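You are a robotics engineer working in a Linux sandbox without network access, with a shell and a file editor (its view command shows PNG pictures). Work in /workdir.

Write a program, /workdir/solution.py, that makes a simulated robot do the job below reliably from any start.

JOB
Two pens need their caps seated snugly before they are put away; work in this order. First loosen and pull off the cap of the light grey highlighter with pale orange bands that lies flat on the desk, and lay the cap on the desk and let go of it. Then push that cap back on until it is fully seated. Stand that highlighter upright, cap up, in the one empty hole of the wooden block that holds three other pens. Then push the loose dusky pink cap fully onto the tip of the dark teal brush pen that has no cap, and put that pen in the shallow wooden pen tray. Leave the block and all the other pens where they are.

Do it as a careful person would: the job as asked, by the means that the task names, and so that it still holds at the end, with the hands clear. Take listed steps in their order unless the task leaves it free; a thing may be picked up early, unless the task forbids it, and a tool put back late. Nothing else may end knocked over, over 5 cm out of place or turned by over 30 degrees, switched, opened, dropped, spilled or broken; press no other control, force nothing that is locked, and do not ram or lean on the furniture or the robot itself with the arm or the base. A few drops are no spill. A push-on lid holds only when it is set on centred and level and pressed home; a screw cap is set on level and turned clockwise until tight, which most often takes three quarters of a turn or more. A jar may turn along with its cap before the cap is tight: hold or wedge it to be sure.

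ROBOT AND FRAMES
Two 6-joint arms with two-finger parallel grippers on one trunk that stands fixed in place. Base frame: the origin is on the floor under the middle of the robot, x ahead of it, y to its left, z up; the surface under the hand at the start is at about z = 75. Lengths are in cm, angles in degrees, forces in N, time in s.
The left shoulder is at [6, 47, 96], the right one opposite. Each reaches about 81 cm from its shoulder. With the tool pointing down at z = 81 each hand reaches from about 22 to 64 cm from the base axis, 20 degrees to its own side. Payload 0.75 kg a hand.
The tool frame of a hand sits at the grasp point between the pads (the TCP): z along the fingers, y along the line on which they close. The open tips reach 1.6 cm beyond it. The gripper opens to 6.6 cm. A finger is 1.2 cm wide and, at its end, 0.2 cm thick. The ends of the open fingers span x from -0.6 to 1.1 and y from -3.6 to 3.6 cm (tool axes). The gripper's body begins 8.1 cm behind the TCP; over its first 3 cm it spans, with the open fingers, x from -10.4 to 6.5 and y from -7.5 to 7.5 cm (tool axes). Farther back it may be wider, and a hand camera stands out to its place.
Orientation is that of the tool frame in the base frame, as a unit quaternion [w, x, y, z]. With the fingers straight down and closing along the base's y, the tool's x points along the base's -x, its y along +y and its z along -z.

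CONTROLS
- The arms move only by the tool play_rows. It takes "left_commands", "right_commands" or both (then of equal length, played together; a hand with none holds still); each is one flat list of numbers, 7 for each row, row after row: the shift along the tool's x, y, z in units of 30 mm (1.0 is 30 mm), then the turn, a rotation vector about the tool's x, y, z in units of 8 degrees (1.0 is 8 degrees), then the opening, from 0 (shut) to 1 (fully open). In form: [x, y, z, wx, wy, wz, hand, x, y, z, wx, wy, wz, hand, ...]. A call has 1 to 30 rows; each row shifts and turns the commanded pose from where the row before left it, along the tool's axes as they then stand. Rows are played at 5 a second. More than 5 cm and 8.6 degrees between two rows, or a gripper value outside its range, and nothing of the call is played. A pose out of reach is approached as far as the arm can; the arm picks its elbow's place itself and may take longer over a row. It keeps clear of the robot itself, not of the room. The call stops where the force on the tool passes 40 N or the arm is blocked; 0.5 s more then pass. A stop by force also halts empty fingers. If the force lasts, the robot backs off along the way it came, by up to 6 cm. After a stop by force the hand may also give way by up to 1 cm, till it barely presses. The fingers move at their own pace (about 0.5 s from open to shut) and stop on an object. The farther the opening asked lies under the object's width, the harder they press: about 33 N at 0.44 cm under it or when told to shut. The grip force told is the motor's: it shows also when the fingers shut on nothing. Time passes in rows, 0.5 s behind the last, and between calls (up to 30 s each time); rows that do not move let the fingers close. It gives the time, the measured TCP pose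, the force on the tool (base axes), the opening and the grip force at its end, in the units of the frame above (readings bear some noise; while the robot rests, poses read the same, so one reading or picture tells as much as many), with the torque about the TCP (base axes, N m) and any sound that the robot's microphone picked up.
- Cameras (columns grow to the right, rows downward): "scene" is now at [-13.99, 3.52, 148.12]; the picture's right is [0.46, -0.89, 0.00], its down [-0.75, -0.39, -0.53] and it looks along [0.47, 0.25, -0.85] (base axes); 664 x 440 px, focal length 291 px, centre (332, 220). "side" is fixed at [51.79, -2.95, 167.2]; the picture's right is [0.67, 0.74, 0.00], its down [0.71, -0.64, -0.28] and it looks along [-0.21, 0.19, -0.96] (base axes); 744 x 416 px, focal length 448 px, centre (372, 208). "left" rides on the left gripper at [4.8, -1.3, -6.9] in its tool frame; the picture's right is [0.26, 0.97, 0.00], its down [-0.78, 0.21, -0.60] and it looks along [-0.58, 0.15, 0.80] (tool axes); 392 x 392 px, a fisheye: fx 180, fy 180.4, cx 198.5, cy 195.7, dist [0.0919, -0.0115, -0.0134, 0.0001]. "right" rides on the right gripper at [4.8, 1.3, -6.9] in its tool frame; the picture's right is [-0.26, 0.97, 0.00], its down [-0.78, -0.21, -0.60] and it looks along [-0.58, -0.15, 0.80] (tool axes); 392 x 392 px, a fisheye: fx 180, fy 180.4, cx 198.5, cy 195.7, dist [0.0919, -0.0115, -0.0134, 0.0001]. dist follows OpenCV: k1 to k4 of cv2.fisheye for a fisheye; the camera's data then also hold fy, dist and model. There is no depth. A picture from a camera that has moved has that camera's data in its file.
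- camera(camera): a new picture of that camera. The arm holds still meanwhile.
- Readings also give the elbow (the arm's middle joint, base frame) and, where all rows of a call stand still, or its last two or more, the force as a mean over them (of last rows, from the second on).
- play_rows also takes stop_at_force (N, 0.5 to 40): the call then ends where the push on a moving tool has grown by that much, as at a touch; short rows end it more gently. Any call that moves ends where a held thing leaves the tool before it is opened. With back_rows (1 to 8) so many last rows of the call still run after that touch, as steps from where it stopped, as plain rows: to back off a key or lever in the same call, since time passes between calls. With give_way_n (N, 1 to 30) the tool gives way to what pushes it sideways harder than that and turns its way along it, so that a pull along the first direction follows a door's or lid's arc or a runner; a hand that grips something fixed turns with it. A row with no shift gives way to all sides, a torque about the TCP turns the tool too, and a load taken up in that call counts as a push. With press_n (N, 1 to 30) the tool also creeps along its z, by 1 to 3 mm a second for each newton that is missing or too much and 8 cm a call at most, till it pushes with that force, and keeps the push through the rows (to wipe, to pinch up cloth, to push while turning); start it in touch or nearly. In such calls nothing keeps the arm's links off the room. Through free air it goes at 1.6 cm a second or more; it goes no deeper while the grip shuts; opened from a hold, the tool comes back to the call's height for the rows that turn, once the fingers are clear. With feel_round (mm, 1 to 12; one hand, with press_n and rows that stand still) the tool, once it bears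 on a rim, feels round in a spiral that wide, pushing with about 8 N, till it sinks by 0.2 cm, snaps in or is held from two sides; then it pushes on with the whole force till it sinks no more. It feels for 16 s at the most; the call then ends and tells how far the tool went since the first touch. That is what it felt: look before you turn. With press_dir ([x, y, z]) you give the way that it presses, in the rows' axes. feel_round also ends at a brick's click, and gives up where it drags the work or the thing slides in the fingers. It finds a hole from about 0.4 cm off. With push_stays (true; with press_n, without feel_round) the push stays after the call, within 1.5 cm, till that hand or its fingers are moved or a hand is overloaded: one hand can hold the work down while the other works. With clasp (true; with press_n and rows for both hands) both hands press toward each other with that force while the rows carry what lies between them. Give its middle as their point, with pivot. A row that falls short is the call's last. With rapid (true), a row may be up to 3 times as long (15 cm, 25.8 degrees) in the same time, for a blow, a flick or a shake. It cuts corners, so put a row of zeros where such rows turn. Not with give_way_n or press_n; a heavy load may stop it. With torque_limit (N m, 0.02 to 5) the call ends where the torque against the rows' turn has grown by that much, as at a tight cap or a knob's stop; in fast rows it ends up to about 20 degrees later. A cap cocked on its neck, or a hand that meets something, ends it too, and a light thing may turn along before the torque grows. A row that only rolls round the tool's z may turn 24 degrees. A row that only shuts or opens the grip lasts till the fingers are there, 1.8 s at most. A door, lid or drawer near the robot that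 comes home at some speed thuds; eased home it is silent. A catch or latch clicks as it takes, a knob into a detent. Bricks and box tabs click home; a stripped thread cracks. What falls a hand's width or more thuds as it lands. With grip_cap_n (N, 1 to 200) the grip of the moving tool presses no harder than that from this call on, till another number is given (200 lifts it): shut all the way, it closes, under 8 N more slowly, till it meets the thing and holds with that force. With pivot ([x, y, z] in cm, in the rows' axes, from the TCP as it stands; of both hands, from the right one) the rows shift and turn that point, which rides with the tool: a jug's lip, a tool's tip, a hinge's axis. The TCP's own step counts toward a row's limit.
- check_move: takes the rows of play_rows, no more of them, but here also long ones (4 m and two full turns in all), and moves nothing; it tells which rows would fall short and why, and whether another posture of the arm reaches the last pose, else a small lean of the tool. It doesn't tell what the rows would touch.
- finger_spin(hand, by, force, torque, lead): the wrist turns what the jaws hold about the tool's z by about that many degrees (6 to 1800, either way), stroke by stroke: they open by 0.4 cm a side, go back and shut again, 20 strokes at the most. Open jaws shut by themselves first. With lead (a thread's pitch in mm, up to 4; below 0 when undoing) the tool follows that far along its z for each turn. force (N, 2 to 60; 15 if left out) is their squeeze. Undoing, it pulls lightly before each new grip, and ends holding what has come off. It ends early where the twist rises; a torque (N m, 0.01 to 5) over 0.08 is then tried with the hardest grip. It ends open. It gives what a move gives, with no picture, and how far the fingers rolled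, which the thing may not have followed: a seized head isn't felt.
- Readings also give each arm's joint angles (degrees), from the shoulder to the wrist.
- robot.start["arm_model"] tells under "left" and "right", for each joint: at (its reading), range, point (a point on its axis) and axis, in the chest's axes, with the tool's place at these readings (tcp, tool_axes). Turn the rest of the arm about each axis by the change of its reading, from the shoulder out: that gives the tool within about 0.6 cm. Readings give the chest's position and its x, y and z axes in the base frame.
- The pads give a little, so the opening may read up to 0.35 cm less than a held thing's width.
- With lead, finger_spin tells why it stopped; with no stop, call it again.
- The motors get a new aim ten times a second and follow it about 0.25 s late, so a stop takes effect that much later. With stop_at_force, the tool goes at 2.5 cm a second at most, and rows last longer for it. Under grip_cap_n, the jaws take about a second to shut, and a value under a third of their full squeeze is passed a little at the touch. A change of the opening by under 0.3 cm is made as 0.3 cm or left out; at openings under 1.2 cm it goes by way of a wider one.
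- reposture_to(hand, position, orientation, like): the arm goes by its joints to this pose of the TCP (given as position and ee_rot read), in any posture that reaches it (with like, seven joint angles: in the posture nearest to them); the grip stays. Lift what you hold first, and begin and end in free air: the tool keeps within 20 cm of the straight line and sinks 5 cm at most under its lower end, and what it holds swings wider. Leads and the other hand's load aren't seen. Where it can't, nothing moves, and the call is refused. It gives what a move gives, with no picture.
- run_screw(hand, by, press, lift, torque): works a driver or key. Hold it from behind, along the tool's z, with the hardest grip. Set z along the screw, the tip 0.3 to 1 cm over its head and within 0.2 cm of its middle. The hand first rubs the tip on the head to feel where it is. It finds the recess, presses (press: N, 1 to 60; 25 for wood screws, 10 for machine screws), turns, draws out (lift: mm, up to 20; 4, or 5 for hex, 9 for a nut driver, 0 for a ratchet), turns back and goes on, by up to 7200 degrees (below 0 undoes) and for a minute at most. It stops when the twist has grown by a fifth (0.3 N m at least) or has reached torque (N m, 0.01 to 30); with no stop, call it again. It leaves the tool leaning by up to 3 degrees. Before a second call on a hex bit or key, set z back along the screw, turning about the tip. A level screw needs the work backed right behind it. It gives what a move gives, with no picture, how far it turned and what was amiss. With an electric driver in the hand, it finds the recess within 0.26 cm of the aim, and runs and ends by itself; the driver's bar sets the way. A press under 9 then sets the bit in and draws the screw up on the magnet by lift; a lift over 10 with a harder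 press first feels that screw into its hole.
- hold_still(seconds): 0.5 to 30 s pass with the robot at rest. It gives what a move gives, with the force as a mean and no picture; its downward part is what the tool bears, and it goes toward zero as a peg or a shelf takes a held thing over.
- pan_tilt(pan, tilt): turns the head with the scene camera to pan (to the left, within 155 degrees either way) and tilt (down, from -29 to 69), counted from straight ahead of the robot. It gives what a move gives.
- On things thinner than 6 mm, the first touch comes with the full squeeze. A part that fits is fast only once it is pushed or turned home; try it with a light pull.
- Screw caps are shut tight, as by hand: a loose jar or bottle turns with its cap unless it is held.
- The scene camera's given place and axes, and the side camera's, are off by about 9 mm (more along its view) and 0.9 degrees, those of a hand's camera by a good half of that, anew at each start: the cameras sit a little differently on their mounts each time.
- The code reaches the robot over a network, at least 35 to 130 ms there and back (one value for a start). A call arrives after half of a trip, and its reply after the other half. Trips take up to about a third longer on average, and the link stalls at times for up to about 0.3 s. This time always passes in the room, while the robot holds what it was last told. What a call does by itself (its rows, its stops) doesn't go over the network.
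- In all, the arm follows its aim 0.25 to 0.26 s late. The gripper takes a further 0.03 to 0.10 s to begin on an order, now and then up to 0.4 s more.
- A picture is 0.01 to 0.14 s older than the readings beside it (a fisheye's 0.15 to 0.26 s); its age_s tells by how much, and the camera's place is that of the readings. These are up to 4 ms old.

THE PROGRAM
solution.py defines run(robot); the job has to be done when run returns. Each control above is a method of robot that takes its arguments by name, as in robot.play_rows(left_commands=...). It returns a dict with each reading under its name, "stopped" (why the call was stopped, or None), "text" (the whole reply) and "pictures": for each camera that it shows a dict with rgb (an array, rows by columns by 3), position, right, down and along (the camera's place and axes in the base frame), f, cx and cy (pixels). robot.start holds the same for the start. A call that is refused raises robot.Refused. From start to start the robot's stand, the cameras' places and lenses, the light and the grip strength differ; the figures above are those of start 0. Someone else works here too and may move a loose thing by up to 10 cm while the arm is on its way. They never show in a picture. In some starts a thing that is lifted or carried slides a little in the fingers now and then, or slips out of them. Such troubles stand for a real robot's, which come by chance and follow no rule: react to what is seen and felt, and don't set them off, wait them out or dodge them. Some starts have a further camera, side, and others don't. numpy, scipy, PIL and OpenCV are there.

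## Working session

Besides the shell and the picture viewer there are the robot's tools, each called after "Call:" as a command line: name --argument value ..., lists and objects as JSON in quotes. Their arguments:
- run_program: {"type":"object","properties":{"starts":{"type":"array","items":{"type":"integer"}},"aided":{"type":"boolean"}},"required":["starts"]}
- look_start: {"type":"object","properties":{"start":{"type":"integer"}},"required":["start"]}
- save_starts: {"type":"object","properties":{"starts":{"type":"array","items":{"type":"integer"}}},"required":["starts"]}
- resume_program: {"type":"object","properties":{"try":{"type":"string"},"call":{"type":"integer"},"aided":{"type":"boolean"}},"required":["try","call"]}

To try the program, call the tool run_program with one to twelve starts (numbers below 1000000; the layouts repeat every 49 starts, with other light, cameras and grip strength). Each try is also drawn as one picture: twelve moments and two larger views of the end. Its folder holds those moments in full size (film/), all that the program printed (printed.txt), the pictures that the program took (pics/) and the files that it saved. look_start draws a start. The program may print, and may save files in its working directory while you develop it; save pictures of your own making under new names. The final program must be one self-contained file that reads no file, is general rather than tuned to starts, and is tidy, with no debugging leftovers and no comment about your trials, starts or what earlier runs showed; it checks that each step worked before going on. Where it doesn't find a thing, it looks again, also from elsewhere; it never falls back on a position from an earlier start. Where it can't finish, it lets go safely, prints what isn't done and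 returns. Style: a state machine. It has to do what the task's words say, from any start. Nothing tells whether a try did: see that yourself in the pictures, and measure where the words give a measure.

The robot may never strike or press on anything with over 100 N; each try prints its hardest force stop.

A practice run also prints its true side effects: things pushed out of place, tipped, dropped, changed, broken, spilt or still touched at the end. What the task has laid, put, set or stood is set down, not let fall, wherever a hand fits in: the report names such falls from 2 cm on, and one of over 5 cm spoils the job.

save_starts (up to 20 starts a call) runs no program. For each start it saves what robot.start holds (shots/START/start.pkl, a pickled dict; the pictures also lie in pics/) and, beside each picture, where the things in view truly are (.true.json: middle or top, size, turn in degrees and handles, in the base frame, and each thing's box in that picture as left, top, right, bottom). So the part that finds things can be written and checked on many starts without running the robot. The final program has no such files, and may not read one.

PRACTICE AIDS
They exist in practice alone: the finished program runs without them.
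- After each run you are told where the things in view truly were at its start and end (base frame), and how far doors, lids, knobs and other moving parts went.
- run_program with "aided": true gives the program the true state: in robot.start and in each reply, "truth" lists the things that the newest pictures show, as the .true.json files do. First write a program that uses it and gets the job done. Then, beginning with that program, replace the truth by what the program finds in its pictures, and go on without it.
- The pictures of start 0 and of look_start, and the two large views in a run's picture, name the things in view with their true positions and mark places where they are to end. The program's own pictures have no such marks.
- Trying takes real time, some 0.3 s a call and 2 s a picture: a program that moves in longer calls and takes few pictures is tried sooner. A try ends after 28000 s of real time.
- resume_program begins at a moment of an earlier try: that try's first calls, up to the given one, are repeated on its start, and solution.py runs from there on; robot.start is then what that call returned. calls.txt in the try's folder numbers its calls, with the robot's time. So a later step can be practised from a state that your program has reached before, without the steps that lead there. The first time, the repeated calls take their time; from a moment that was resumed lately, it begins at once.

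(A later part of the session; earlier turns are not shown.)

```bash
cd /workdir/dev; cat p_geom.py p_arm.py
```

```text
"""Caps a highlighter and a brush pen, and puts them away.

The head camera finds the things. All fine work is done by sight of the hand cameras, which fit the outlines of the
things to their pictures. The state machine is the class Job, at the end.
"""
from collections import Counter, namedtuple
from contextlib import suppress
from itertools import product

import cv2
import numpy as np
from scipy import ndimage
from scipy.spatial.transform import Rotation

SIDES = ("left", "right")
EX, EY, UP = np.eye(3)
PINCH = np.array([0.35, 0.0, 1.15])  # where a rod's axis passes between the fingertips, in the tool's frame
rad = np.radians


def norm(v):
    return float(np.linalg.norm(v))


def unit(v):
    v = np.asarray(v, float)
    return v / (np.linalg.norm(v, axis=-1, keepdims=True) + 1e-12)


def across(v, axis):
    """The part of v that is square to the unit vector axis."""
    return v - axis * (v @ axis)


def heading(degrees):
    return np.array([np.cos(rad(degrees)), np.sin(rad(degrees)), 0.0])


def angle_between(a, b):
    return float(np.degrees(np.arccos(np.clip(unit(a) @ unit(b), -1, 1))))


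def rotation(vector):
    return cv2.Rodrigues(np.asarray(vector, float))[0]


def rotation_vector(matrix):
    return Rotation.from_matrix(matrix).as_rotvec()


def turning(a, b):
    """The smallest rotation that takes direction a to direction b."""
    return rotation(unit(np.cross(a, b)) * rad(angle_between(a, b)))


class Pose:
    """A place p and an orientation R."""

    def __init__(self, p, R):
        self.p, self.R = np.array(p, float), np.array(R, float)

    def __mul__(self, other):
        return Pose(self.point(other.p), self.R @ other.R)

    def inverse(self):
        return Pose(-self.R.T @ self.p, self.R.T)

    def point(self, local):
        return np.asarray(local, float) @ self.R.T + self.p

    def local(self, point):
        return (np.asarray(point, float) - self.p) @ self.R

    def shifted(self, by):
        return Pose(self.p + by, self.R)

    def turned(self, by, about):
        return Pose(about + by @ (self.p - about), by @ self.R)

    def towards(self, other, share):
        turn = rotation_vector(self.R.T @ other.R)
        return Pose(self.p + share * (other.p - self.p), self.R @ rotation(share * turn))

    def gap(self, other):
        """Distance in cm and in degrees."""
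        return norm(other.p - self.p), np.degrees(norm(rotation_vector(self.R.T @ other.R)))


HERE = Pose(np.zeros(3), np.eye(3))


class Chain:
    """Kinematics of one arm, in the base frame."""

    WEIGHTS = np.array([1, 1, 1, 20, 20, 20.0])

    def __init__(self, start, side):
        model = start["arm_model"][side]
        chest = Pose(start["chest position"], np.array(start["chest axes"], float).T)
        self.used = [i for i, axis in enumerate(model["axis"]) if norm(axis) > 0.5]
        self.at = rad(np.array(model["at"])[self.used])
        self.limits = rad(np.array(model["range"])[self.used])
        self.points = chest.point(np.array(model["point"])[self.used])
        self.axes = unit(np.array(model["axis"])[self.used] @ chest.R.T)
        axes = Rotation.from_matrix(np.array(model["tool_axes"]).T).as_matrix()
        self.tool = chest * Pose(model["tcp"], axes)

    def links(self, q):
        """The tool's pose, and a point on and the axis of every joint."""
        R, t, points, axes = np.eye(3), np.zeros(3), [], []
        for axis, point, turn in zip(self.axes, self.points, q - self.at):
            points.append(R @ point + t)
            axes.append(R @ axis)
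            step = rotation(axis * turn)
            t, R = t + R @ (point - step @ point), R @ step
        return Pose(t, R) * self.tool, np.array(points), np.array(axes)

    def pose(self, q):
        return self.links(q)[0]

    def jacobian(self, q):
        pose, points, axes = self.links(q)
        return pose, np.vstack([np.cross(axes, pose.p - points).T, axes.T])

    def solve(self, goal, q):
        """Joint angles for a pose, iterated from q, and what is left of the error."""
        q = np.array(q, float)
        for _ in range(40):
            pose, J = self.jacobian(q)
            error = np.r_[goal.p - pose.p, rotation_vector(goal.R @ pose.R.T)] * self.WEIGHTS
            if norm(error) < 1e-3:
                break
            J = J * self.WEIGHTS[:, None]
            step = np.linalg.solve(J.T @ J + np.eye(6) * min(4.0, error @ error + 1e-3), J.T @ error)
            q += step * min(1.0, 0.5 / np.abs(step).max())
        return q, norm(error)

    def posture(self, goal):
        """The elbow-up, wrist-down joint angles for a pose, or None where it is out of reach."""
        shoulder, wrist = self.points[1], goal.point(self.tool.local(self.points[4]))
        out, was = wrist - shoulder, self.points[4] - shoulder
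        if norm(out) > norm(self.points[2] - shoulder) + norm(self.points[4] - self.points[2]):
            return None
        swing = np.arctan2(np.cross(was, out)[2], was[:2] @ out[:2]) * self.axes[0][2]
        q = np.array([self.at[0] + swing, rad(30), rad(70), 0.0, rad(60), 0.0])
        turn = self.pose(q).R.T @ goal.R
        q[5] = np.arctan2(turn[1, 0] - turn[0, 1], turn[0, 0] + turn[1, 1]) * np.sign(self.axes[5] @ self.tool.R[:, 2])
        q, error = self.solve(goal, q)
        if q[4] < 0:
            q, error = self.solve(goal, q * [1, 1, 1, 1, -1, 1] + [0, 0, 0, np.pi, 0, np.pi])
        return (q + np.pi) % (2 * np.pi) - np.pi if error < 0.05 else None

    def margin(self, q):
        """Degrees that the tool can turn before a joint is at its limit, the elbow stretched or the wrist straight."""
        if q is None:
            return -90.0
        to_limits = np.minimum(q - self.limits[:, 0], self.limits[:, 1] - q)
        to_limits[[3, 5]] *= abs(np.sin(q[4]))
        return float(np.degrees(min(*to_limits, q[2] - rad(22), q[4] - rad(15))))

    def allowed(self, q):
        return np.clip(q, self.limits[:, 0] + rad(2.5), self.limits[:, 1] - rad(2.5))


def grasp_frame(axis, approach, lean):
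    """Tool axes for holding a rod whose axis points to the camera's side, that end leading by lean degrees."""
    approach = unit(across(np.asarray(approach, float), axis))
    z = np.cos(rad(lean)) * approach + np.sin(rad(lean)) * axis
    x = np.cos(rad(lean)) * axis - np.sin(rad(lean)) * approach
    return np.column_stack([x, np.cross(z, x), z])


def camera_pose(picture):
    axes = np.array([picture["right"], picture["down"], picture["along"]], float).T
    return Pose(picture["position"], Rotation.from_matrix(axes).as_matrix())


def level(place, degrees):
    """A pose that is only turned about the vertical."""
    return Pose(place, rotation(UP * rad(degrees)))


def upright(pose, up):
    """The same rod, with its z axis rolled towards a direction."""
    x = pose.R[:, 0]
    z = unit(across(up, x))
    return Pose(pose.p, np.column_stack([x, np.cross(z, x), z]))


def rolled(pose, degrees):
    return pose * Pose(np.zeros(3), rotation(EX * rad(degrees)))


def slid(pose, by):
    return pose.shifted(by * pose.R[:, 0])


# ---------------------------------------------------------------- moving

DESK = 75.0
STICTION = rad([0.12, 0.95, 0.35, 0.12, 0.2, 0.12])
STIFFNESS = 100 * np.array([110, 200, 200, 55, 55, 55.0])  # N cm per radian
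FINGER_BALLS = np.array([(0.35, 0.2, 1.1, 0.55), (0.2, 0.7, -0.5, 1.0), (0, 1.2, -2.2, 1.4), (0, 1.8, -4.6, 2.0)])
HAND_BALLS = np.array([(0, -5.5, -9.5, 2.3), (0, 0, -9.5, 2.3), (0, 5.5, -9.5, 2.3), (4.8, 0, -8.8, 2.8),
                       (-5.5, 0, -10, 1.6), (-9.0, 0, -9.5, 1.7), (0, 0, -14, 4.0)])
LEEWAY = np.array([4.5, 4.0, 5.0])  # to obstacles, to the other arm and to the desk
DETOURS = ((0, 0), (3, 0), (0, 5), (6, 0), (4, 8), (10, 0), (14, 0), (10, 10), (18, 0), (22, 0), (20, 16))  # up, aside
PARKING = np.array([30, 0, 100.0])
OWN_STAND = (Pose([-11, 0, 42], np.eye(3)), np.array([30, 70, 42.0]))


class Trouble(Exception):
    """A step did not work out."""


class Stopped(Trouble):
    """The robot has ended a move early."""


class Arm:
    """One arm: what it reads, what it was last told, and what it holds."""

    def __init__(self, start, side):
        self.side, self.chain = side, Chain(start, side)
        self.outward = EY if side == "left" else -EY
        self.read(start)
        self.aim = self.q.copy()
        self.learnt = np.zeros((2, 6))
        self.opening = 1.0
        self.bias = HERE  # where the hand truly is, seen from where it is read
        self.mount = self.pose.inverse() * camera_pose(start["pictures"][side])
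        self.load = None

    @property
    def hand(self):
        return self.pose * self.bias

    def read(self, reply):
        side = self.side
        w, x, y, z = reply[side + "_ee_rot"]
        self.pose = Pose(reply[side + "_position"], Rotation.from_quat([x, y, z, w]).as_matrix())
        self.angles = reply[side + "_joint angles"]
        self.q = self.chain.solve(self.pose, rad(np.array(self.angles)[self.chain.used]))[0]
        self.width = reply[side + "_gripper_width"]

    def balls(self, q, width=None, loaded=True):
        """Balls (x, y, z, radius) that cover the forearm, the hand and what it holds."""
        pose, points, _ = self.chain.links(q)
        fingers = FINGER_BALLS + [0, (self.width if width is None else width) / 2, 0, 0]
        own = np.vstack([fingers, fingers * [1, -1, 1, 1], HAND_BALLS])
        if self.load and loaded:
            own = np.vstack([own, self.load.balls(self.load.hold)])
        forearm = np.c_[np.linspace(points[4], points[2], 6), np.full(6, 4.0)]
        return np.vstack([np.c_[pose.point(own[:, :3]), own[:, 3]], forearm])

    def rows(self, aims):
        """Rows of play_rows that take the commanded pose through these joint angles."""
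        rows, pose = [], self.chain.pose(self.aim)
        for q in aims:
            following = self.chain.pose(q)
            step = pose.inverse() * following
            rows.append([*(step.p / 3.0), *(np.degrees(rotation_vector(step.R)) / 8.0), self.opening])
            pose = following
        return rows

    def line(self, q, goal):
        """Joint angles along the straight way from q to a pose as read."""
        start, path = self.chain.pose(q), [q]
        far, turn = start.gap(goal)
        count = int(max(far / 1.5, turn / 5.0, min(far / 0.3, 5))) + 1
        for k in range(1, count + 1):
            q, error = self.chain.solve(start.towards(goal, k / count), path[-1])
            if error > 0.1 or self.chain.margin(q) < -10:
                raise Trouble(f"the {self.side} arm cannot reach that far")
            path.append(q)
        return path

    def band(self, q):
        """How far the command must lie under and over each joint's angle before the joint gives."""
        points = self.chain.links(q)[1]
        load = norm((points[4] - points[1])[:2]) - 31.0
        band = np.array([-STICTION, STICTION]) + self.learnt
        band[:, 1] -= load * rad([0.055, 0.028])
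        return band

    def rest(self, q, push=(0, 0, 0)):
        """The command under which the joints stay at q while the hand exerts a force."""
        return q + self.band(q).mean(axis=0) + np.asarray(push) @ self.chain.jacobian(q)[1][:3] / STIFFNESS

    def aims_along(self, path):
        """Commands that first take up each joint's friction and then lead it by that, so that it follows the path."""
        aims, rates = [], self.rates(path)
        for q, rate in zip([path[0]] + path, [rates[0]] * 2 + list(rates)):
            low, high = self.band(q)
            aims.append(q + low + (high - low) * np.clip(0.5 + rate / rad(0.08), 0, 1))
        return aims

    @staticmethod
    def rates(path):
        return np.diff(path, axis=0) * min(len(path) - 1, 6)

    def learn(self, path):
        """Adjusts the friction band by how far the joints fell short of a path's end."""
        short = np.clip(path[-1] - self.q, -rad(0.8), rad(0.8))
        for joint, (last, whole) in enumerate(zip(self.rates(path)[-1], path[-1] - path[0])):
            if joint not in (1, 2):
                self.learnt[:, joint] += 0.35 * short[joint]
            elif abs(last) > rad(0.04):
                stuck = abs(whole) > rad(0.1) and abs(self.q[joint] - path[0][joint]) < 0.35 * abs(whole)
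                self.learnt[int(last > 0), joint] += 0.6 * short[joint] + stuck * np.sign(last) * rad(0.12)
        middle, half = self.learnt.mean(axis=0), (self.learnt[1] - self.learnt[0]) / 2
        self.learnt = middle + np.outer([-1, 1], np.clip(half, -0.5 * STICTION, STICTION))


def ball_gap(some, others):
    return float((np.linalg.norm(some[:, None, :3] - others[:, :3], axis=2) - some[:, 3:] - others[:, 3]).min())


def box_gap(balls, pose, half):
    out = np.abs(pose.local(balls[:, :3])) - half
    return float((np.linalg.norm(np.maximum(out, 0), axis=1) + np.minimum(out.max(1), 0) - balls[:, 3]).min())


def height(balls):
    return float((balls[:, 2] - balls[:, 3]).min()) - DESK


class Rig:
    """Moves the arms by their readings, making up for friction and give in the joints."""

    def __init__(self, robot, boxes):
        self.robot, self.boxes = robot, boxes
        self.left, self.right = self.arms = [Arm(robot.start, side) for side in SIDES]
        self.sounds = ""
        self.berth = 1.5  # cm kept from the robot's own stand

    def other(self, arm):
        return self.right if arm is self.left else self.left

    def read(self, reply):
        for arm in self.arms:
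            arm.read(reply)
        self.sounds += "".join(line for line in reply["text"].splitlines() if line.startswith("heard"))
        return reply

    def room(self, balls, but=None):
        gaps = [box_gap(balls, *box) for name, box in self.boxes.items() if name != but]
        return min(box_gap(balls, *OWN_STAND) - self.berth, *gaps)

    def play(self, aims):
        """Plays lists of commanded joint angles, {arm: aims}."""
        count = max(len(path) for path in aims.values())
        aims = {arm: [arm.aim] + list(path) + [path[-1]] * (count - len(path)) for arm, path in aims.items()}
        fine = {arm: [] for arm in aims}
        for k in range(count):
            gaps = [arm.chain.pose(path[k]).gap(arm.chain.pose(path[k + 1])) for arm, path in aims.items()]
            parts = int(max(max(far / 3.0, turn / 7.0) for far, turn in gaps)) + 1
            for arm, path in aims.items():
                fine[arm] += list(arm.chain.allowed(np.linspace(path[k], path[k + 1], parts + 1)[1:]))
        for first in range(0, len(next(iter(fine.values()))), 30):
            commands = {arm.side + "_commands": np.ravel(arm.rows(path[first:first + 30])).tolist()
                        for arm, path in fine.items()}
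            reply = self.read(self.robot.play_rows(**commands))
            for arm, path in fine.items():
                arm.aim = path[first:first + 30][-1]
            self.check(reply)

    def check(self, reply):
        """Raises Trouble where a move has lost its load or ended early."""
        ended = reply["stopped"] or "out of reach" in reply["text"] and "it led out of reach"
        if ended:
            self.berth += 0.6 * ("robot's body" in reply["text"])
            for arm in self.arms:
                self.stay(arm)
        for arm in self.arms:
            if arm.load and arm.width < 0.4:
                raise Trouble(f"the {arm.load.name} slipped out of the fingers")
        if ended:
            raise Stopped(f"a move ended early: {ended}")

    def stay(self, arm):
        """Commands an arm to be where it is, so that later rows start from a known pose."""
        arm.aim = arm.rest(arm.q)
        pose = arm.chain.pose(arm.aim)
        with suppress(self.robot.Refused):
            self.read(self.robot.reposture_to(hand=arm.side, position=pose.p.tolist(), like=list(arm.angles),
                                              orientation=np.roll(Rotation.from_matrix(pose.R).as_quat(), 1).tolist()))

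    def follow(self, paths, free=True):
        """Follows paths of joint angles, {arm: path}, and ends with the joints unloaded."""
        aims = {}
        for arm, path in paths.items():
            lead = arm.aims_along(path)
            aims[arm] = lead + [lead[-1], lead[-1], arm.rest(path[-1])]
        self.play(aims)
        if free:
            for arm, path in paths.items():
                arm.learn(path)

    def move(self, goals, within=0.3, tries=1, free=True):
        """Moves hands straight to poses, {arm: pose}, and corrects until they are read within so many cm."""
        for _ in range(tries):
            self.follow({arm: arm.line(arm.q, goal * arm.bias.inverse()) for arm, goal in goals.items()}, free)
            goals = {arm: goal for arm, goal in goals.items()
                     if norm(arm.hand.point(PINCH) - goal.point(PINCH)) > within}
            if not goals:
                break

    def travel(self, arm, goal, onward=None):
        """Takes a hand to a distant pose, on the lowest clear way. The other one also makes room for a pose onward."""
        end, later, other = arm.chain.posture(goal), arm.chain.posture(onward or goal), self.other(arm)
        if end is None or later is None:
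            raise Trouble(f"the {arm.side} arm cannot reach that far")
        space = np.vstack([arm.balls(end), arm.balls(later)])
        if ball_gap(space, other.balls(other.q)) < (4.5 if onward else 1.5):
            self.step_aside(other, space)
        others = other.balls(other.q)

        def shortfall(path):
            """By how much a path comes too near anything. Close to its ends it may be as near as they are."""
            balls = [arm.balls(q) for q in path]
            leeway = np.array([(self.room(now), ball_gap(now, others), height(now)) for now in balls])
            gone = np.array([[norm(now[0] - end[0]) for end in (balls[0], balls[-1])] for now in balls])
            needed = np.minimum(leeway[0] + 0.2 * gone[:, :1], leeway[-1] + 0.2 * gone[:, 1:])
            return float((np.minimum(needed, LEEWAY) - leeway).max())

        least, best = np.inf, None
        for lift, aside in DETOURS:
            by = lift * UP + aside * arm.outward
            try:
                out, back = arm.line(arm.q, arm.pose.shifted(by)), arm.line(end, goal.shifted(by))
            except Trouble:
                continue
            count = int(np.abs(back[-1] - out[-1]).max() / rad(6)) + 2
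            path = out[:-1] + list(np.linspace(out[-1], back[-1], count)) + back[-2::-1]
            least, best = min((least, best), (shortfall(path), path), key=lambda way: way[0])
            if least < 0.4:
                break
        if least > 2.5:
            raise Trouble(f"the {arm.side} arm has no clear way")
        arm.bias = HERE
        self.follow({arm: best})

    def step_aside(self, arm, balls):
        """Takes a hand out of the space that some balls fill."""
        for aside, back, lift in sorted(product((4, 8, 14, 22), (0, 8), (0, 5, 14)), key=norm):
            goal = arm.pose.shifted(aside * arm.outward - back * EX + lift * UP)
            q = arm.chain.posture(goal)
            if arm.chain.margin(q) > 0 and ball_gap(arm.balls(q), balls) > 5 and self.room(arm.balls(q)) > 3:
                return self.travel(arm, goal)
        return self.park(arm)

    def withdraw(self, arm):
        """Draws an empty hand back from whatever may be between its fingers."""
        if height(arm.balls(arm.q)) < 12:
            self.grip(arm, max(6.6 * arm.opening, 2.8))
            with suppress(Stopped):
                self.move({arm: arm.hand.shifted(-5 * arm.hand.R[:, 2])}, free=False)

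    def park(self, arm):
        goal = Pose(PARKING + 42 * arm.outward, grasp_frame(-EX, -UP, 0))
        if norm(arm.pose.p - goal.p) > 3:
            self.travel(arm, goal)

    def grip(self, arm, width):
        opening = float(np.clip(width / 6.6, 0, 1))
        if opening != arm.opening:
            arm.opening = opening
            self.play({arm: [arm.aim] * 4})

    def touch_down(self, arm, goal, deepest):
        """Lowers a hand through a pose till it rests on something. Tells whether it met anything."""
        for below in np.arange(goal.p[2] - arm.hand.p[2] + 0.8, deepest, 0.45):
            aim, before = goal.shifted(-below * UP), arm.hand.p[2]
            self.move({arm: aim}, free=False)
            if arm.hand.p[2] - aim.p[2] > 0.35 and before - arm.hand.p[2] < 0.18 and below > -1.8:
                self.play({arm: [arm.rest(arm.q)]})
                return True
        return False

    def squeeze(self, pushes, forces, enough):
        """Both hands stay in place and exert a growing force, {arm: direction}, one step more than is enough."""
        stay, self.sounds = {arm: arm.q.copy() for arm in pushes}, ""
        with suppress(Stopped):
            for force in forces:
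                reached = enough()
                self.play({arm: [arm.rest(stay[arm], force * way)] * 2 for arm, way in pushes.items()})
                if reached:
                    break
        return enough()
```

```bash
cd /workdir/dev; cat p_see.py p_shape.py p_find.py
```

```text
# ---------------------------------------------------------------- seeing

def colour_features(rgb):
    """Logarithmic redness, blueness and brightness: their differences do not depend on the light."""
    r, g, b = np.moveaxis(np.log(np.asarray(rgb, np.float32) + 14), -1, 0)
    return np.stack([1.3 * (r - g), b - g, 0.13 * (r + g + b)], axis=-1)


def likeness(seen, expected):
    """From 0 to 1: whether a step in colour is of the expected kind and about as strong, or stronger."""
    size = (expected ** 2).sum(-1)
    along = (seen * expected).sum(-1) / size
    aside = (seen ** 2).sum(-1) - along ** 2 * size
    strength = np.clip(along, 0, 1)
    return np.maximum(1.15 * strength * (2 - strength) - 0.15, 0) * np.exp(-aside / (0.02 + 0.3 * size * strength))


class Body:
    """A pose that is to be estimated, in its parent's frame, and how far it may be off (cm and degrees)."""

    def __init__(self, pose, slack=(0,) * 6, parent=None):
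        self.prior, self.pose, self.parent = pose, pose, parent
        self.slack = np.maximum(np.r_[slack[:3], rad(slack[3:])], 1e-4)

    def place(self):
        return self.parent.place() * self.pose if self.parent else self.pose

    def line(self):
        return [self] + (self.parent.line() if self.parent else [])

    def offset(self):
        change = self.prior.inverse() * self.pose
        return np.r_[change.p, rotation_vector(change.R)]


class View:
    """One picture, with its lens and the body of its camera."""

    def __init__(self, picture, camera):
        self.camera, self.rgb = camera, picture["rgb"].astype(np.float32)
        self.focal = np.array([picture["f"], picture.get("fy", picture["f"])], np.float32)
        self.centre = np.array([picture["cx"], picture["cy"]], np.float32) - 0.5
        self.fisheye = picture.get("dist") if picture.get("model") == "fisheye" else None
        self.features = colour_features(cv2.GaussianBlur(self.rgb, (0, 0), 0.6))
        rows, columns = self.rgb.shape[:2]
        self.clear = np.zeros((rows, columns), np.float32)
        self.clear[2:-2, 2:-2] = 1
        if self.fisheye is not None:
            self.clear *= np.hypot(*(np.mgrid[:rows, :columns] - self.centre[::-1, None, None])) < 0.53 * rows

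    def project(self, points):
        """Pixels of points in the camera's frame."""
        flat, ahead = points[..., :2], points[..., 2:]
        if self.fisheye is None:
            return flat / np.maximum(ahead, 1e-3) * self.focal + self.centre
        off = np.sqrt((flat ** 2).sum(-1, keepdims=True)) + 1e-6
        angle = np.arctan2(off, ahead)
        square = np.minimum(angle * angle, 1.7)
        k1, k2, k3, k4 = self.fisheye
        bent = angle * (1 + square * (k1 + square * (k2 + square * (k3 + square * k4))))
        return flat * (bent / off) * self.focal + self.centre

    def pixels(self, points):
        return self.project(self.camera.place().local(points))

    @staticmethod
    def sample(image, pixels):
        """Values of an image at pixels that come as an array of three axes."""
        return cv2.remap(image, pixels.astype(np.float32), None, cv2.INTER_LINEAR)

    def hide(self, points):
        """Leaves out what lies behind the hull of some points."""
        hull = cv2.convexHull(np.round(np.clip(self.pixels(points), -2000, 2000)).astype(np.int32))
        cv2.fillConvexPoly(self.clear, hull, 0)

    def trace(self, shape, places, turns):
        """A shape's edge points at many poses: in its own frame, as pixels, their outward normals, probe depths."""
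        camera = self.camera.place()
        places, turns = camera.local(places).astype(np.float32), (camera.R.T @ turns).astype(np.float32)
        own, tangents = shape.edges(-np.einsum("ki,kij->kj", places, turns))
        points = own @ turns.transpose(0, 2, 1) + places[:, None]
        pixels = self.project(points)
        along = self.project(points + 0.05 * tangents @ turns.transpose(0, 2, 1)) - pixels
        along /= np.hypot(along[..., :1], along[..., 1:]) + 1e-6
        depths = shape.depth * self.focal[0] / np.linalg.norm(points, axis=-1)
        return own, pixels, along[..., ::-1] * np.float32([1, -1]), np.maximum(depths, 1.2 * shape.depth / 0.25)

    def agreement(self, shape, places, turns):
        """For many poses, how well each edge point shows, and whether it is in sight."""
        _, pixels, normals, depths = self.trace(shape, places, turns)
        inner, outer = pixels - normals * depths[..., None], pixels + normals * np.maximum(depths, 1.8)[..., None]
        clear = self.sample(self.clear, inner) * self.sample(self.clear, outer)
        step = self.sample(self.features, inner) - self.sample(self.features, outer)
        return likeness(step, shape.contrast) * clear, clear

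    def score(self, shape, places, turns):
        """For many poses, the share of a shape's outline that shows."""
        scores = []
        for k in range(0, len(places), 1000):
            good, clear = self.agreement(shape, places[k:k + 1000], turns[k:k + 1000])
            scores.append(good @ shape.weight / (0.75 * clear @ shape.weight + 0.25 * shape.weight.sum()))
        return np.concatenate(scores)

    def rate(self, shape, pose):
        return float(self.score(shape, pose.p[None], pose.R[None])[0])

    def climb(self, shape, pose, slack, pull=0.012, seeds=2000):
        """The best match of a shape about a pose that may be off by some slack (cm and degrees): score, pose."""
        chance, slack = np.random.default_rng(0), Body(pose, slack).slack
        pivot = pose.point(shape.centre)

        def placed(offsets):
            turns = pose.R @ Rotation.from_rotvec(offsets[:, 3:]).as_matrix()
            return pivot + offsets[:, :3] @ pose.R.T - turns @ shape.centre, turns

        def rated(offsets):
            return self.score(shape, *placed(offsets)) - pull * ((offsets / slack) ** 2).sum(1)

        best = np.vstack([np.zeros(6), chance.normal(size=(seeds, 6)) * slack])
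        best = best[np.argsort(-rated(best))[:seeds // 80 + 4]]
        stride = np.minimum(slack, [1.5, 0.4, 0.6, 0.05, 0.08, 0.08])
        for size in np.geomspace(1.0, 0.08, 12):
            shape_of = (len(best), 14, 6)
            tried = best[:, None] + chance.normal(size=shape_of) * chance.uniform(size=shape_of) * stride * size
            tried[:, 0] = best
            scores = rated(tried.reshape(-1, 6)).reshape(len(best), -1)
            best, scores = tried[np.arange(len(best)), scores.argmax(1)], scores.max(1)
        places, turns = placed(best[[scores.argmax()]])
        return self.rate(shape, Pose(places[0], turns[0])), Pose(places[0], turns[0])


class Sight:
    """A shape, as it shows in a view."""

    def __init__(self, view, shape, body):
        self.view, self.shape, self.body = view, shape, body
        self.targets = self.normals = self.weights = None

    def outline(self, pose):
        own, *rest = (part[0] for part in self.view.trace(self.shape, pose.p[None], pose.R[None]))
        return pose.point(own), *rest

    def measure(self, pose, reach):
        """Finds the shape's edges within so many pixels of where they would be at a pose."""
        view, (_, pixels, normals, depths) = self.view, self.outline(pose)
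        offsets = np.arange(-reach, reach + 0.1, 0.5)
        line = pixels + normals * offsets[:, None, None]
        span = normals * np.clip(depths, 1.2, 2.5)[:, None]
        step = view.sample(view.features, line - span) - view.sample(view.features, line + span)
        clear = view.sample(view.clear, line - span) * view.sample(view.clear, line + span)
        good = likeness(step, self.shape.contrast) * clear
        best = np.argmax(good * np.exp(-0.5 * (offsets[:, None] / reach) ** 2), axis=0)
        fine = offsets[best, None] + np.arange(-2.0, 2.1, 0.5)
        profile = view.sample(view.rgb, pixels[:, None] + normals[:, None] * fine[..., None])
        fall = (np.diff(profile, axis=1) * (profile[:, -1:] - profile[:, :1])).sum(-1)
        fall = np.maximum(fall - 0.3 * fall.max(axis=1, keepdims=True), 0) + 1e-6
        found = (fall * (fine[:, 1:] - 0.25)).sum(1) / fall.sum(1)
        self.targets, self.normals = pixels + normals * found[:, None], normals
        self.weights = good[best, np.arange(len(best))] ** 2 * self.shape.weight

    def linearised(self, bodies):
        """How far the outline misses its edges, and how that changes as the bodies move."""
        points, pixels = self.outline(self.body.place())[:2]
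        nudged = self.view.pixels(points + 0.01 * np.eye(3)[:, None]) - self.view.pixels(points)
        slope = (nudged * self.normals).sum(-1).T / 0.01
        rows = np.zeros((len(points), len(bodies), 6))
        for sign, line in ((1, self.body.line()), (-1, self.view.camera.line())):
            for link in line:
                place = link.place()
                rows[:, bodies.index(link)] += sign * np.hstack(
                    [slope @ place.R, np.cross(points - place.p, slope) @ place.R])
        return rows.reshape(len(points), -1), ((self.targets - pixels) * self.normals).sum(1), self.weights


def fit(sights):
    """Moves the bodies until the outlines lie on the edges that were found for them."""
    bodies = list(dict.fromkeys(body for sight in sights for body in sight.body.line() + sight.view.camera.line()))
    stiffness = np.concatenate([body.slack for body in bodies]) ** -2.0
    for scales in ((50, 20, 6, 3, 2, 1.5), (2, 1), (1.5, 0.8), (1, 0.7)):
        for scale in scales:
            J, errors, weights = (np.concatenate(part) for part in zip(*(sight.linearised(bodies) for sight in sights)))
            weights = weights / (1 + (errors / scale) ** 2) ** 2
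            offsets = np.concatenate([body.offset() for body in bodies])
            step = np.linalg.solve(J.T @ (J * weights[:, None]) + np.diag(stiffness),
                                   J.T @ (weights * errors) - stiffness * offsets)
            for body, change in zip(bodies, step.reshape(-1, 6)):
                body.pose = body.pose * Pose(change[:3], rotation(change[3:]))
        for sight in sights:
            sight.measure(sight.body.place(), 2.0)


# ---------------------------------------------------------------- what the things look like

# Colours, as steps in colour_features from that of the desk.
WOOD, PALE, SHADE = (0, 0, 0), (-0.06, 0.1, 0.04), (0, -0.01, -0.12)
HOLLOW, BLACK = (0.06, -0.1, -0.22), (-0.25, 0.3, -0.4)
GREY, ORANGE, SLATE, STEEL = (-0.3, 0.4, 0.1), (0.03, 0.13, 0.08), (-0.32, 0.36, -0.11), (-0.3, 0.32, 0.1)
TEAL, PINK, NIB, DARK = (-0.58, 0.43, -0.17), (0.14, 0.25, -0.1), (0.02, 0.07, -0.2), (0, 0.08, -0.24)


class Outline:
    """Straight edges (start, end, step in colour, probe depth); seen from outside, they run clockwise."""

    def __init__(self, edges, spacing):
        rows = []
        for start, end, contrast, depth in edges:
            start, end = np.array(start, float), np.array(end, float)
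            count = max(round(norm(end - start) / (spacing * depth)), 2)
            rows += [(start + (end - start) * (k + 0.5) / count, unit(end - start), contrast, depth)
                     for k in range(count)]
        self.points, self.tangents, self.contrast, self.depth = (np.array(part, np.float32) for part in zip(*rows))
        self.weight, self.centre = np.ones(len(rows), np.float32), self.points.mean(axis=0)

    def edges(self, eyes):
        size = (len(eyes), *self.points.shape)
        return np.broadcast_to(self.points, size), np.broadcast_to(self.tangents, size)


def rectangle(middle, half, contrast, depth):
    corners = np.array([(1, 1, 0), (1, -1, 0), (-1, -1, 0), (-1, 1, 0)]) * [*half, 0] + middle
    return [(corners[k - 1], corners[k], contrast, depth) for k in range(4)]


class Group:
    """Several shapes as one: (shape, pose, weight)."""

    def __init__(self, parts):
        self.parts, self.centre = parts, parts[0][0].centre
        self.contrast = np.concatenate([shape.contrast for shape, _, _ in parts])
        self.depth = np.concatenate([shape.depth for shape, _, _ in parts])
        self.weight = np.concatenate([shape.weight * weight for shape, _, weight in parts])

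    def edges(self, eyes):
        found = [(pose, *shape.edges(pose.local(eyes))) for shape, pose, _ in self.parts]
        return (np.hstack([pose.point(points) for pose, points, _ in found]).astype(np.float32),
                np.hstack([tangents @ pose.R.T for pose, _, tangents in found]).astype(np.float32))


class Rod:
    """A round thing along x, made of pieces (from x, to x, radius there, radius here, colour).

    A pen has its origin at its shoulder and a cap at its mouth, so that both have one pose when the cap is seated.
    behind and before are the colours beyond its two ends, None for an end that does not show.
    """

    def __init__(self, pieces, behind=WOOD, before=WOOD):
        self.pieces, self.back, self.front = pieces, pieces[0][0], pieces[-1][1]
        self.centre, self.radius = EX * (self.back + self.front) / 2, max(piece[2] for piece in pieces)
        rows = []  # x, radius, angle from the eye, slope, facing (0 side, 1 ring, 2 end), contrast, depth, weight
        for k, (start, end, first, last, colour) in enumerate(pieces):
            count = max(round((end - start) / (0.35 if end > -4 else 0.6)), 1)
            for share in (np.arange(count) + 0.5) / count:
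                radius = first + share * (last - first)
                rows += [(start + share * (end - start), radius, side * 90, (last - first) / (end - start), 0,
                          colour, min(0.6 * radius, 0.25), 1.0) for side in (1, -1)]
            beyond = pieces[k + 1][4] if k + 1 < len(pieces) else before or colour
            depth = min(0.25, 0.45 * min(piece[1] - piece[0] for piece in pieces[k:k + 2]))
            rows += [(end, last, turn, 0, 2 if beyond is WOOD else 1, np.subtract(colour, beyond), depth, 2.0)
                     for turn in (-25, 25)]
        rows += [(self.back, pieces[0][2], turn, 0, -2 if behind is WOOD else -1,
                  np.subtract(pieces[0][4], behind or pieces[0][4]), 0.25, 2.0) for turn in (-25, 25)]
        self.x, self.r, turn, self.slope, self.facing, self.contrast, self.depth, self.weight = (
            np.array(part, np.float32) for part in zip(*(row for row in rows if norm(row[5]) > 0.2)))
        self.turn = rad(turn)

    def edges(self, eyes):
        ring = self.facing != 0
        far = np.hypot(eyes[:, 1], eyes[:, 2])[:, None]
        end_on = (np.abs(self.facing) == 2) & ((eyes[:, :1] - self.x) * self.facing > 0)
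        turn = np.where(ring, self.turn + np.pi * end_on, self.turn * (1 - np.minimum(self.r / far, 0.5) / 1.57))
        turn = (turn + np.arctan2(eyes[:, 2], eyes[:, 1])[:, None]).astype(np.float32)
        cos, sin, zero = np.cos(turn), np.sin(turn), np.zeros_like(turn)
        around = np.stack([zero, -sin, cos], -1) * (np.sign(self.facing) * (1 - 2 * end_on))[..., None]
        lengthwise = np.stack([zero + 1, self.slope * cos, self.slope * sin], -1) * -np.sign(self.turn)[:, None]
        return (np.stack([self.x + zero, self.r * cos, self.r * sin], -1),
                np.where(ring[:, None], around, lengthwise).astype(np.float32))


FINGER_EDGE = np.array([(1.46, 1.56, -1.5), (0.83, 0.26, 1.6), (0.83, 0, 1.6), (-0.13, 0, 1.6), (-1.98, 0.51, -3.5)])
FINGER_HULL = np.vstack([FINGER_EDGE, [(1.46, 0.31, -1.5), (1.9, 0.7, -4.5), (2.0, 3.6, -3.2), (-3.5, 1.0, -8),
                                       (-3.5, 4.0, -8)]])


def fingertips(width):
    """The silhouette of both fingertips in the tool's frame."""
    edges = []
    for sign in (1, -1):
        corners = (FINGER_EDGE + [0, width / 2, 0]) * [1, sign, 1]
        edges += [(*corners[first:first + 2][::-sign], BLACK, 0.12) for first in (0, 2, 3)]
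    return Outline(edges, 2.5)


MARKER_BARREL = [(-10.0, -9.4, 0.48, 0.54, GREY), (-9.4, -2.75, 0.54, 0.55, GREY), (-2.75, -2.13, 0.55, 0.55, ORANGE),
                 (-2.13, -1.81, 0.55, 0.55, GREY), (-1.81, -1.19, 0.55, 0.55, ORANGE), (-1.19, -0.87, 0.55, 0.55, GREY),
                 (-0.87, -0.25, 0.55, 0.55, ORANGE), (-0.25, 0.0, 0.55, 0.55, GREY)]
MARKER_TIP = [(0.0, 0.9, 0.44, 0.42, GREY), (0.9, 1.75, 0.42, 0.27, GREY), (1.75, 2.35, 0.18, 0.18, ORANGE)]
MARKER_CAP = [(0.0, 2.75, 0.55, 0.55, SLATE), (2.75, 3.13, 0.55, 0.55, STEEL), (3.13, 3.6, 0.55, 0.53, SLATE)]
BRUSH_BARREL = [(-14.05, -8.0, 0.38, 0.5, TEAL), (-8.0, 0.0, 0.5, 0.5, TEAL)]
BRUSH_TIP = [(0.0, 1.3, 0.42, 0.42, TEAL), (1.3, 2.7, 0.42, 0.22, TEAL), (2.7, 3.85, 0.2, 0.05, NIB)]
BRUSH_CAP = [(0.0, 1.6, 0.64, 0.64, TEAL), (1.6, 4.8, 0.64, 0.64, PINK)]

BLOCK_HALF, HOLE_DEPTH, PENS_ABOVE = np.array([5.6, 2.3, 2.9]), 5.4, 8.2
HOLES = np.array([-3.9, -1.3, 1.3, 3.9])
TRAY_HALF, TRAY_FLOOR, TRAY_RIM = np.array([9.9, 12.0]), 0.5, 1.6


def block_shape(empty):
    """The block's top with one hole empty, and pens in the others. Its origin is the middle of the top."""
    pen = Rod([(0.4, PENS_ABOVE, 0.52, 0.55, DARK)])
    hole = Outline(rectangle(EX * empty, (0.7, 0.7), HOLLOW, 0.15), 1.5)
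    return Group([(Outline(rectangle(np.zeros(3), BLOCK_HALF[:2], PALE, 0.25), 2.5), HERE, 1.0), (hole, HERE, 1.5)]
                 + [(pen, Pose(EX * x, turning(EX, UP)), 0.4) for x in HOLES if x != empty])


TRAY_SHAPE = Outline(rectangle(np.zeros(3), TRAY_HALF + 0.5, PALE, 0.15)
                     + rectangle(np.zeros(3), TRAY_HALF, SHADE, 0.15), 8.0)


# ---------------------------------------------------------------- the things and where they are

# Where along a thing it may be pinched, which of its ends is on the camera's side, and how the hand may lean.
Grasp = namedtuple("Grasp", "places facing leans", defaults=[(28, 20, 10)])


class Cap:
    """A loose thing. It lies at a pose on the desk, or has a hold in a hand."""

    def __init__(self, name, pieces, colour, grasp):
        self.name, self.pieces, self.colour, self.grasp = name, pieces, colour, grasp
        self.forms = {False: (Rod(pieces), Rod(pieces))}  # by "capped": the whole shape, and the part that tells it
        self.capped, self.in_doubt = False, False
        self.pose = self.hold = self.first_hold = None
        self.last_place, self.wrong_places = None, []

    @property
    def shape(self):
        return self.forms[self.capped][0]

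    @property
    def middle(self):
        return self.pose.point(self.shape.centre)

    def balls(self, pose):
        along = np.linspace(self.shape.back, self.shape.front, 9)
        return np.c_[pose.point(np.outer(along, EX)), np.full(9, self.shape.radius)]

    def unlikely(self, place):
        """What speaks against the thing's lying at a place, in points of a score."""
        far = 0.0 if self.last_place is None else min(norm((place - self.last_place)[:2]), 30)
        return 0.004 * far + 0.2 * sum(norm(place - wrong) < 3.5 for wrong in self.wrong_places)


class Pen(Cap):
    def __init__(self, name, barrel, tip, cap, colour, grasp):
        super().__init__(name, barrel, colour, grasp)
        self.cap, self.tip, self.tip_length = cap, tip, tip[-1][1]
        self.forms = {capped: (Rod(barrel + front), Rod([p for p in barrel if p[0] > -3] + front, behind=None))
                      for capped, front in ((False, tip), (True, cap.pieces))}

    def with_cap_at(self, gap):
        """What shows of the pen and of its cap while the cap's mouth is so far from the shoulder."""
        if gap > self.tip_length:
            return self.forms[False][0], self.cap.shape
        pieces = self.pieces + [piece for piece in self.tip if piece[1] < gap + 0.3]
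        return Rod(pieces, before=None), Rod(self.cap.pieces, behind=WOOD if gap > self.tip[-1][0] else pieces[-1][4])

    def above_hole(self, depth):
        """What shows of the pen while its foot is so deep in a hole."""
        start = self.shape.back + max(depth, 0)
        pieces = [(max(p[0], start), *p[1:]) for p in self.shape.pieces if p[1] > start + 0.2]
        return Rod(pieces, behind=WOOD if depth < 0 else None)


class Holder:
    """The block or the tray."""

    def __init__(self, name):
        self.name, self.known = name, False
        self.pose = self.shape = None


CELL = 1 / 3
DESK_CELLS = np.moveaxis(np.mgrid[18:70:CELL, -47:47:CELL], 0, -1)


class TopView:
    """The desk as from straight above, at some height over it, with colours as steps from that of the wood."""

    def __init__(self, view, above):
        self.places = np.dstack([DESK_CELLS, np.full(DESK_CELLS.shape[:2], DESK + above)])
        pixels = view.pixels(self.places)
        features, self.clear = view.sample(view.features, pixels), view.sample(view.clear, pixels) > 0.9
        seen = features[self.clear]
        usual = np.median(seen[seen[:, 1] <= np.median(seen[:, 1])], axis=0)
        wooden = self.clear & (np.linalg.norm(features - usual, axis=-1) < 0.3)
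        share = ndimage.gaussian_filter(wooden * 1.0, 4 / CELL)[..., None]
        wood = ndimage.gaussian_filter(features * wooden[..., None], (4 / CELL, 4 / CELL, 0))
        self.steps = features - (wood + 0.02 * usual) / (share + 0.02)

    def streaks(self, colour):
        """The cells that show a narrow thing of a colour."""
        strength = self.steps @ unit(colour)
        ridge = ndimage.gaussian_filter(strength, 0.7) - ndimage.gaussian_filter(strength, 2.5)
        return self.clear & (likeness(self.steps, np.array(colour)) > 0.3) & (ridge > 0.1 * norm(colour))

    def bare(self):
        return self.clear & (np.linalg.norm(ndimage.gaussian_filter(self.steps, (1, 1, 0)), axis=-1) < 0.22)


def search(view, shape, anchor, places, count):
    """The best level poses of a shape that put its anchor point near one of the places: (score, pose)."""
    if not len(places):
        return []
    places = places[::1 + len(places) // 1000]
    turns = np.array([rotation(UP * angle) for angle in rad(np.arange(0, 360, 6.0))])
    origins, turns = (places[:, None] - turns @ anchor).reshape(-1, 3), np.tile(turns, (len(places), 1, 1))
    scores, middles, found = view.score(shape, origins, turns), origins + turns @ shape.centre, []
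    for _ in range(count):
        k = scores.argmax()
        found.append(view.climb(shape, Pose(origins[k], turns[k]), (0.8, 0.4, 0, 0, 0, 4), pull=0.003, seeds=200))
        scores[(np.linalg.norm(middles - middles[k], axis=1) < 3) & (turns[:, :, 0] @ turns[k, :, 0] > 0.9)] = -1
    return found


def best_of(matches):
    return max(matches, key=lambda match: match[0], default=(-np.inf, None))


def inside(points, pose, half):
    """Whether points lie over a rectangle."""
    return (np.abs(pose.local(points)[..., :2]) < half[:2]).all(-1)


class Desk:
    """What is known about the desk."""

    def __init__(self):
        marker_cap = Cap("highlighter's cap", MARKER_CAP, SLATE, Grasp((2.1,), -1))
        brush_cap = Cap("pink cap", BRUSH_CAP, PINK, Grasp((2.8,), -1))
        self.marker = Pen("highlighter", MARKER_BARREL, MARKER_TIP, marker_cap, GREY, Grasp((-3.5, -4.2, -5.0), 1))
        self.brush = Pen("brush pen", BRUSH_BARREL, BRUSH_TIP, brush_cap, TEAL, Grasp((-2.2, -1.6, -3.2), 1))
        self.marker.capped = True
        self.block, self.tray = Holder("block"), Holder("tray")
        self.hole = None  # where along the block its empty hole is
        self.lane = None  # from where to where across the tray its floor is free
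        self.bare = None  # the cells where nothing lies

    def things(self):
        return [self.marker, self.marker.cap, self.brush, self.brush.cap]

    def boxes(self, filled=False):
        """The obstacles, with the block's hole empty or filled: {name: (pose, half size)}."""
        if self.block.pose is None or self.tray.pose is None:
            return {"unseen": (level((50, 0, DESK), 0), np.array([28, 60, 16.0]))}
        block, pens = self.block.pose, HOLES if filled else HOLES[HOLES != self.hole]
        return {"block": (block.shifted(-BLOCK_HALF[2] * UP), BLOCK_HALF),
                "pens": (slid(block, (pens[0] + pens[-1]) / 2).shifted(UP * PENS_ABOVE / 2),
                         np.array([(pens[-1] - pens[0]) / 2 + 0.7, 0.9, PENS_ABOVE / 2])),
                "tray": (self.tray.pose.shifted(-UP * TRAY_RIM / 2), np.r_[TRAY_HALF + 0.5, TRAY_RIM / 2])}

    def find_holders(self, view):
        """Looks for the block and the tray unless they are known, and tells whether both are."""
        if not self.block.known:
            self.find_block(view)
        if not self.tray.known:
            self.find_tray(view)
        return self.block.known and self.tray.known

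    def find_block(self, view):
        top = TopView(view, 2 * BLOCK_HALF[2] + 4)
        places, matches = top.places[top.streaks(DARK)], []
        for _, pose in search(view, block_shape(HOLES[0]), np.array([HOLES[-1], 0, 4]), places, 5):
            matches += [(*view.climb(block_shape(hole), slid(pose, shift), (0.4, 0.5, 0, 0, 0, 6), 0.003, 200), hole)
                        for hole, shift in product(HOLES, (0, -2.6))]
        for _, pose, _ in sorted(matches, key=lambda match: match[0])[-1:]:
            matches += [(*view.climb(block_shape(hole), pose, (1.5, 1.0, 0, 0, 0, 15), 0.001, 4000), hole)
                        for hole in HOLES]
        score, *found = best_of(matches)
        if score > 0.5:
            self.block.pose, self.hole = found
            self.block.shape, self.block.known = block_shape(self.hole), True

    def find_tray(self, view):
        top = TopView(view, TRAY_RIM)
        pens = top.places.reshape(-1, 3)[ndimage.gaussian_filter(top.streaks(TEAL) * 1.0, 4 / CELL).argmax()]
        places = top.places[::2, ::2].reshape(-1, 3)
        places = places[np.linalg.norm(places - pens, axis=1) < 9]
        score, pose = best_of(search(view, TRAY_SHAPE, np.zeros(3), places, 8))
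        if score < 0.42:
            return
        floor = pose.local(top.places[inside(top.places, pose, TRAY_HALF - [4, 1.5]) & ~top.bare()])[:, 1]
        counts, steps = np.histogram(floor, np.arange(-TRAY_HALF[1], TRAY_HALF[1] + 0.1, 0.5))
        taken = np.r_[-TRAY_HALF[1], steps[:-1][counts > 2 / CELL ** 2] + 0.25, TRAY_HALF[1]]
        widest = np.diff(taken).argmax()
        self.lane = taken[widest:widest + 2]
        self.tray.pose, self.tray.shape, self.tray.known = pose, TRAY_SHAPE, True

    def with_other_pens(self, places, margin):
        """Whether places are in the block or, within a margin, in the filled part of the tray."""
        across_tray = self.tray.pose.local(places)[..., 1]
        in_lane = (across_tray > self.lane[0] + margin) & (across_tray < self.lane[1] - margin)
        return (inside(places, self.block.pose, BLOCK_HALF)
                | inside(places, self.tray.pose, TRAY_HALF + margin) & ~in_lane)

    def find(self, thing, view, near=None):
        """Looks for a thing, anywhere or only near a place, and notes where it most likely lies."""
        shape, margin = thing.shape, 0.6 if near is None else 3.0
        top = TopView(view, shape.radius)
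        places = top.places[top.streaks(thing.colour)]
        places = places[~self.with_other_pens(places, margin)]
        if near is not None:
            places = places[np.linalg.norm(places - near, axis=1) < 14]
        _, pose = best_of((score - thing.unlikely(pose.point(shape.centre)), pose)
                          for score, pose in search(view, shape, shape.centre, places, 8)
                          if score > 0.33 and not self.with_other_pens(pose.point(shape.centre), margin))
        thing.pose = pose or thing.pose
        return pose is not None

    def mouth(self):
        return self.block.pose.point(self.hole * EX)

    def marker_at_hole(self):
        """Whether the highlighter was last had over the hole."""
        return self.marker.last_place is not None and norm((self.marker.last_place - self.mouth())[:2]) < 3

    def clearance(self):
        """A function that tells how far points on the desk are from everything else."""
        places = np.dstack([DESK_CELLS, np.full(DESK_CELLS.shape[:2], DESK)])
        free = (self.bare & ~inside(places, self.tray.pose, TRAY_HALF + 0.5)
                & ~inside(places, self.block.pose, BLOCK_HALF + 3))
        for thing in self.things():
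            for ball in thing.balls(thing.pose) if thing.pose else []:
                free &= np.linalg.norm(places - ball[:3], axis=-1) > 1.5
        distance = ndimage.distance_transform_edt(np.pad(free, 1))[1:-1, 1:-1] * CELL
        return lambda points: ndimage.map_coordinates(distance, (points[:, :2] - DESK_CELLS[0, 0]).T / CELL, order=1)
```

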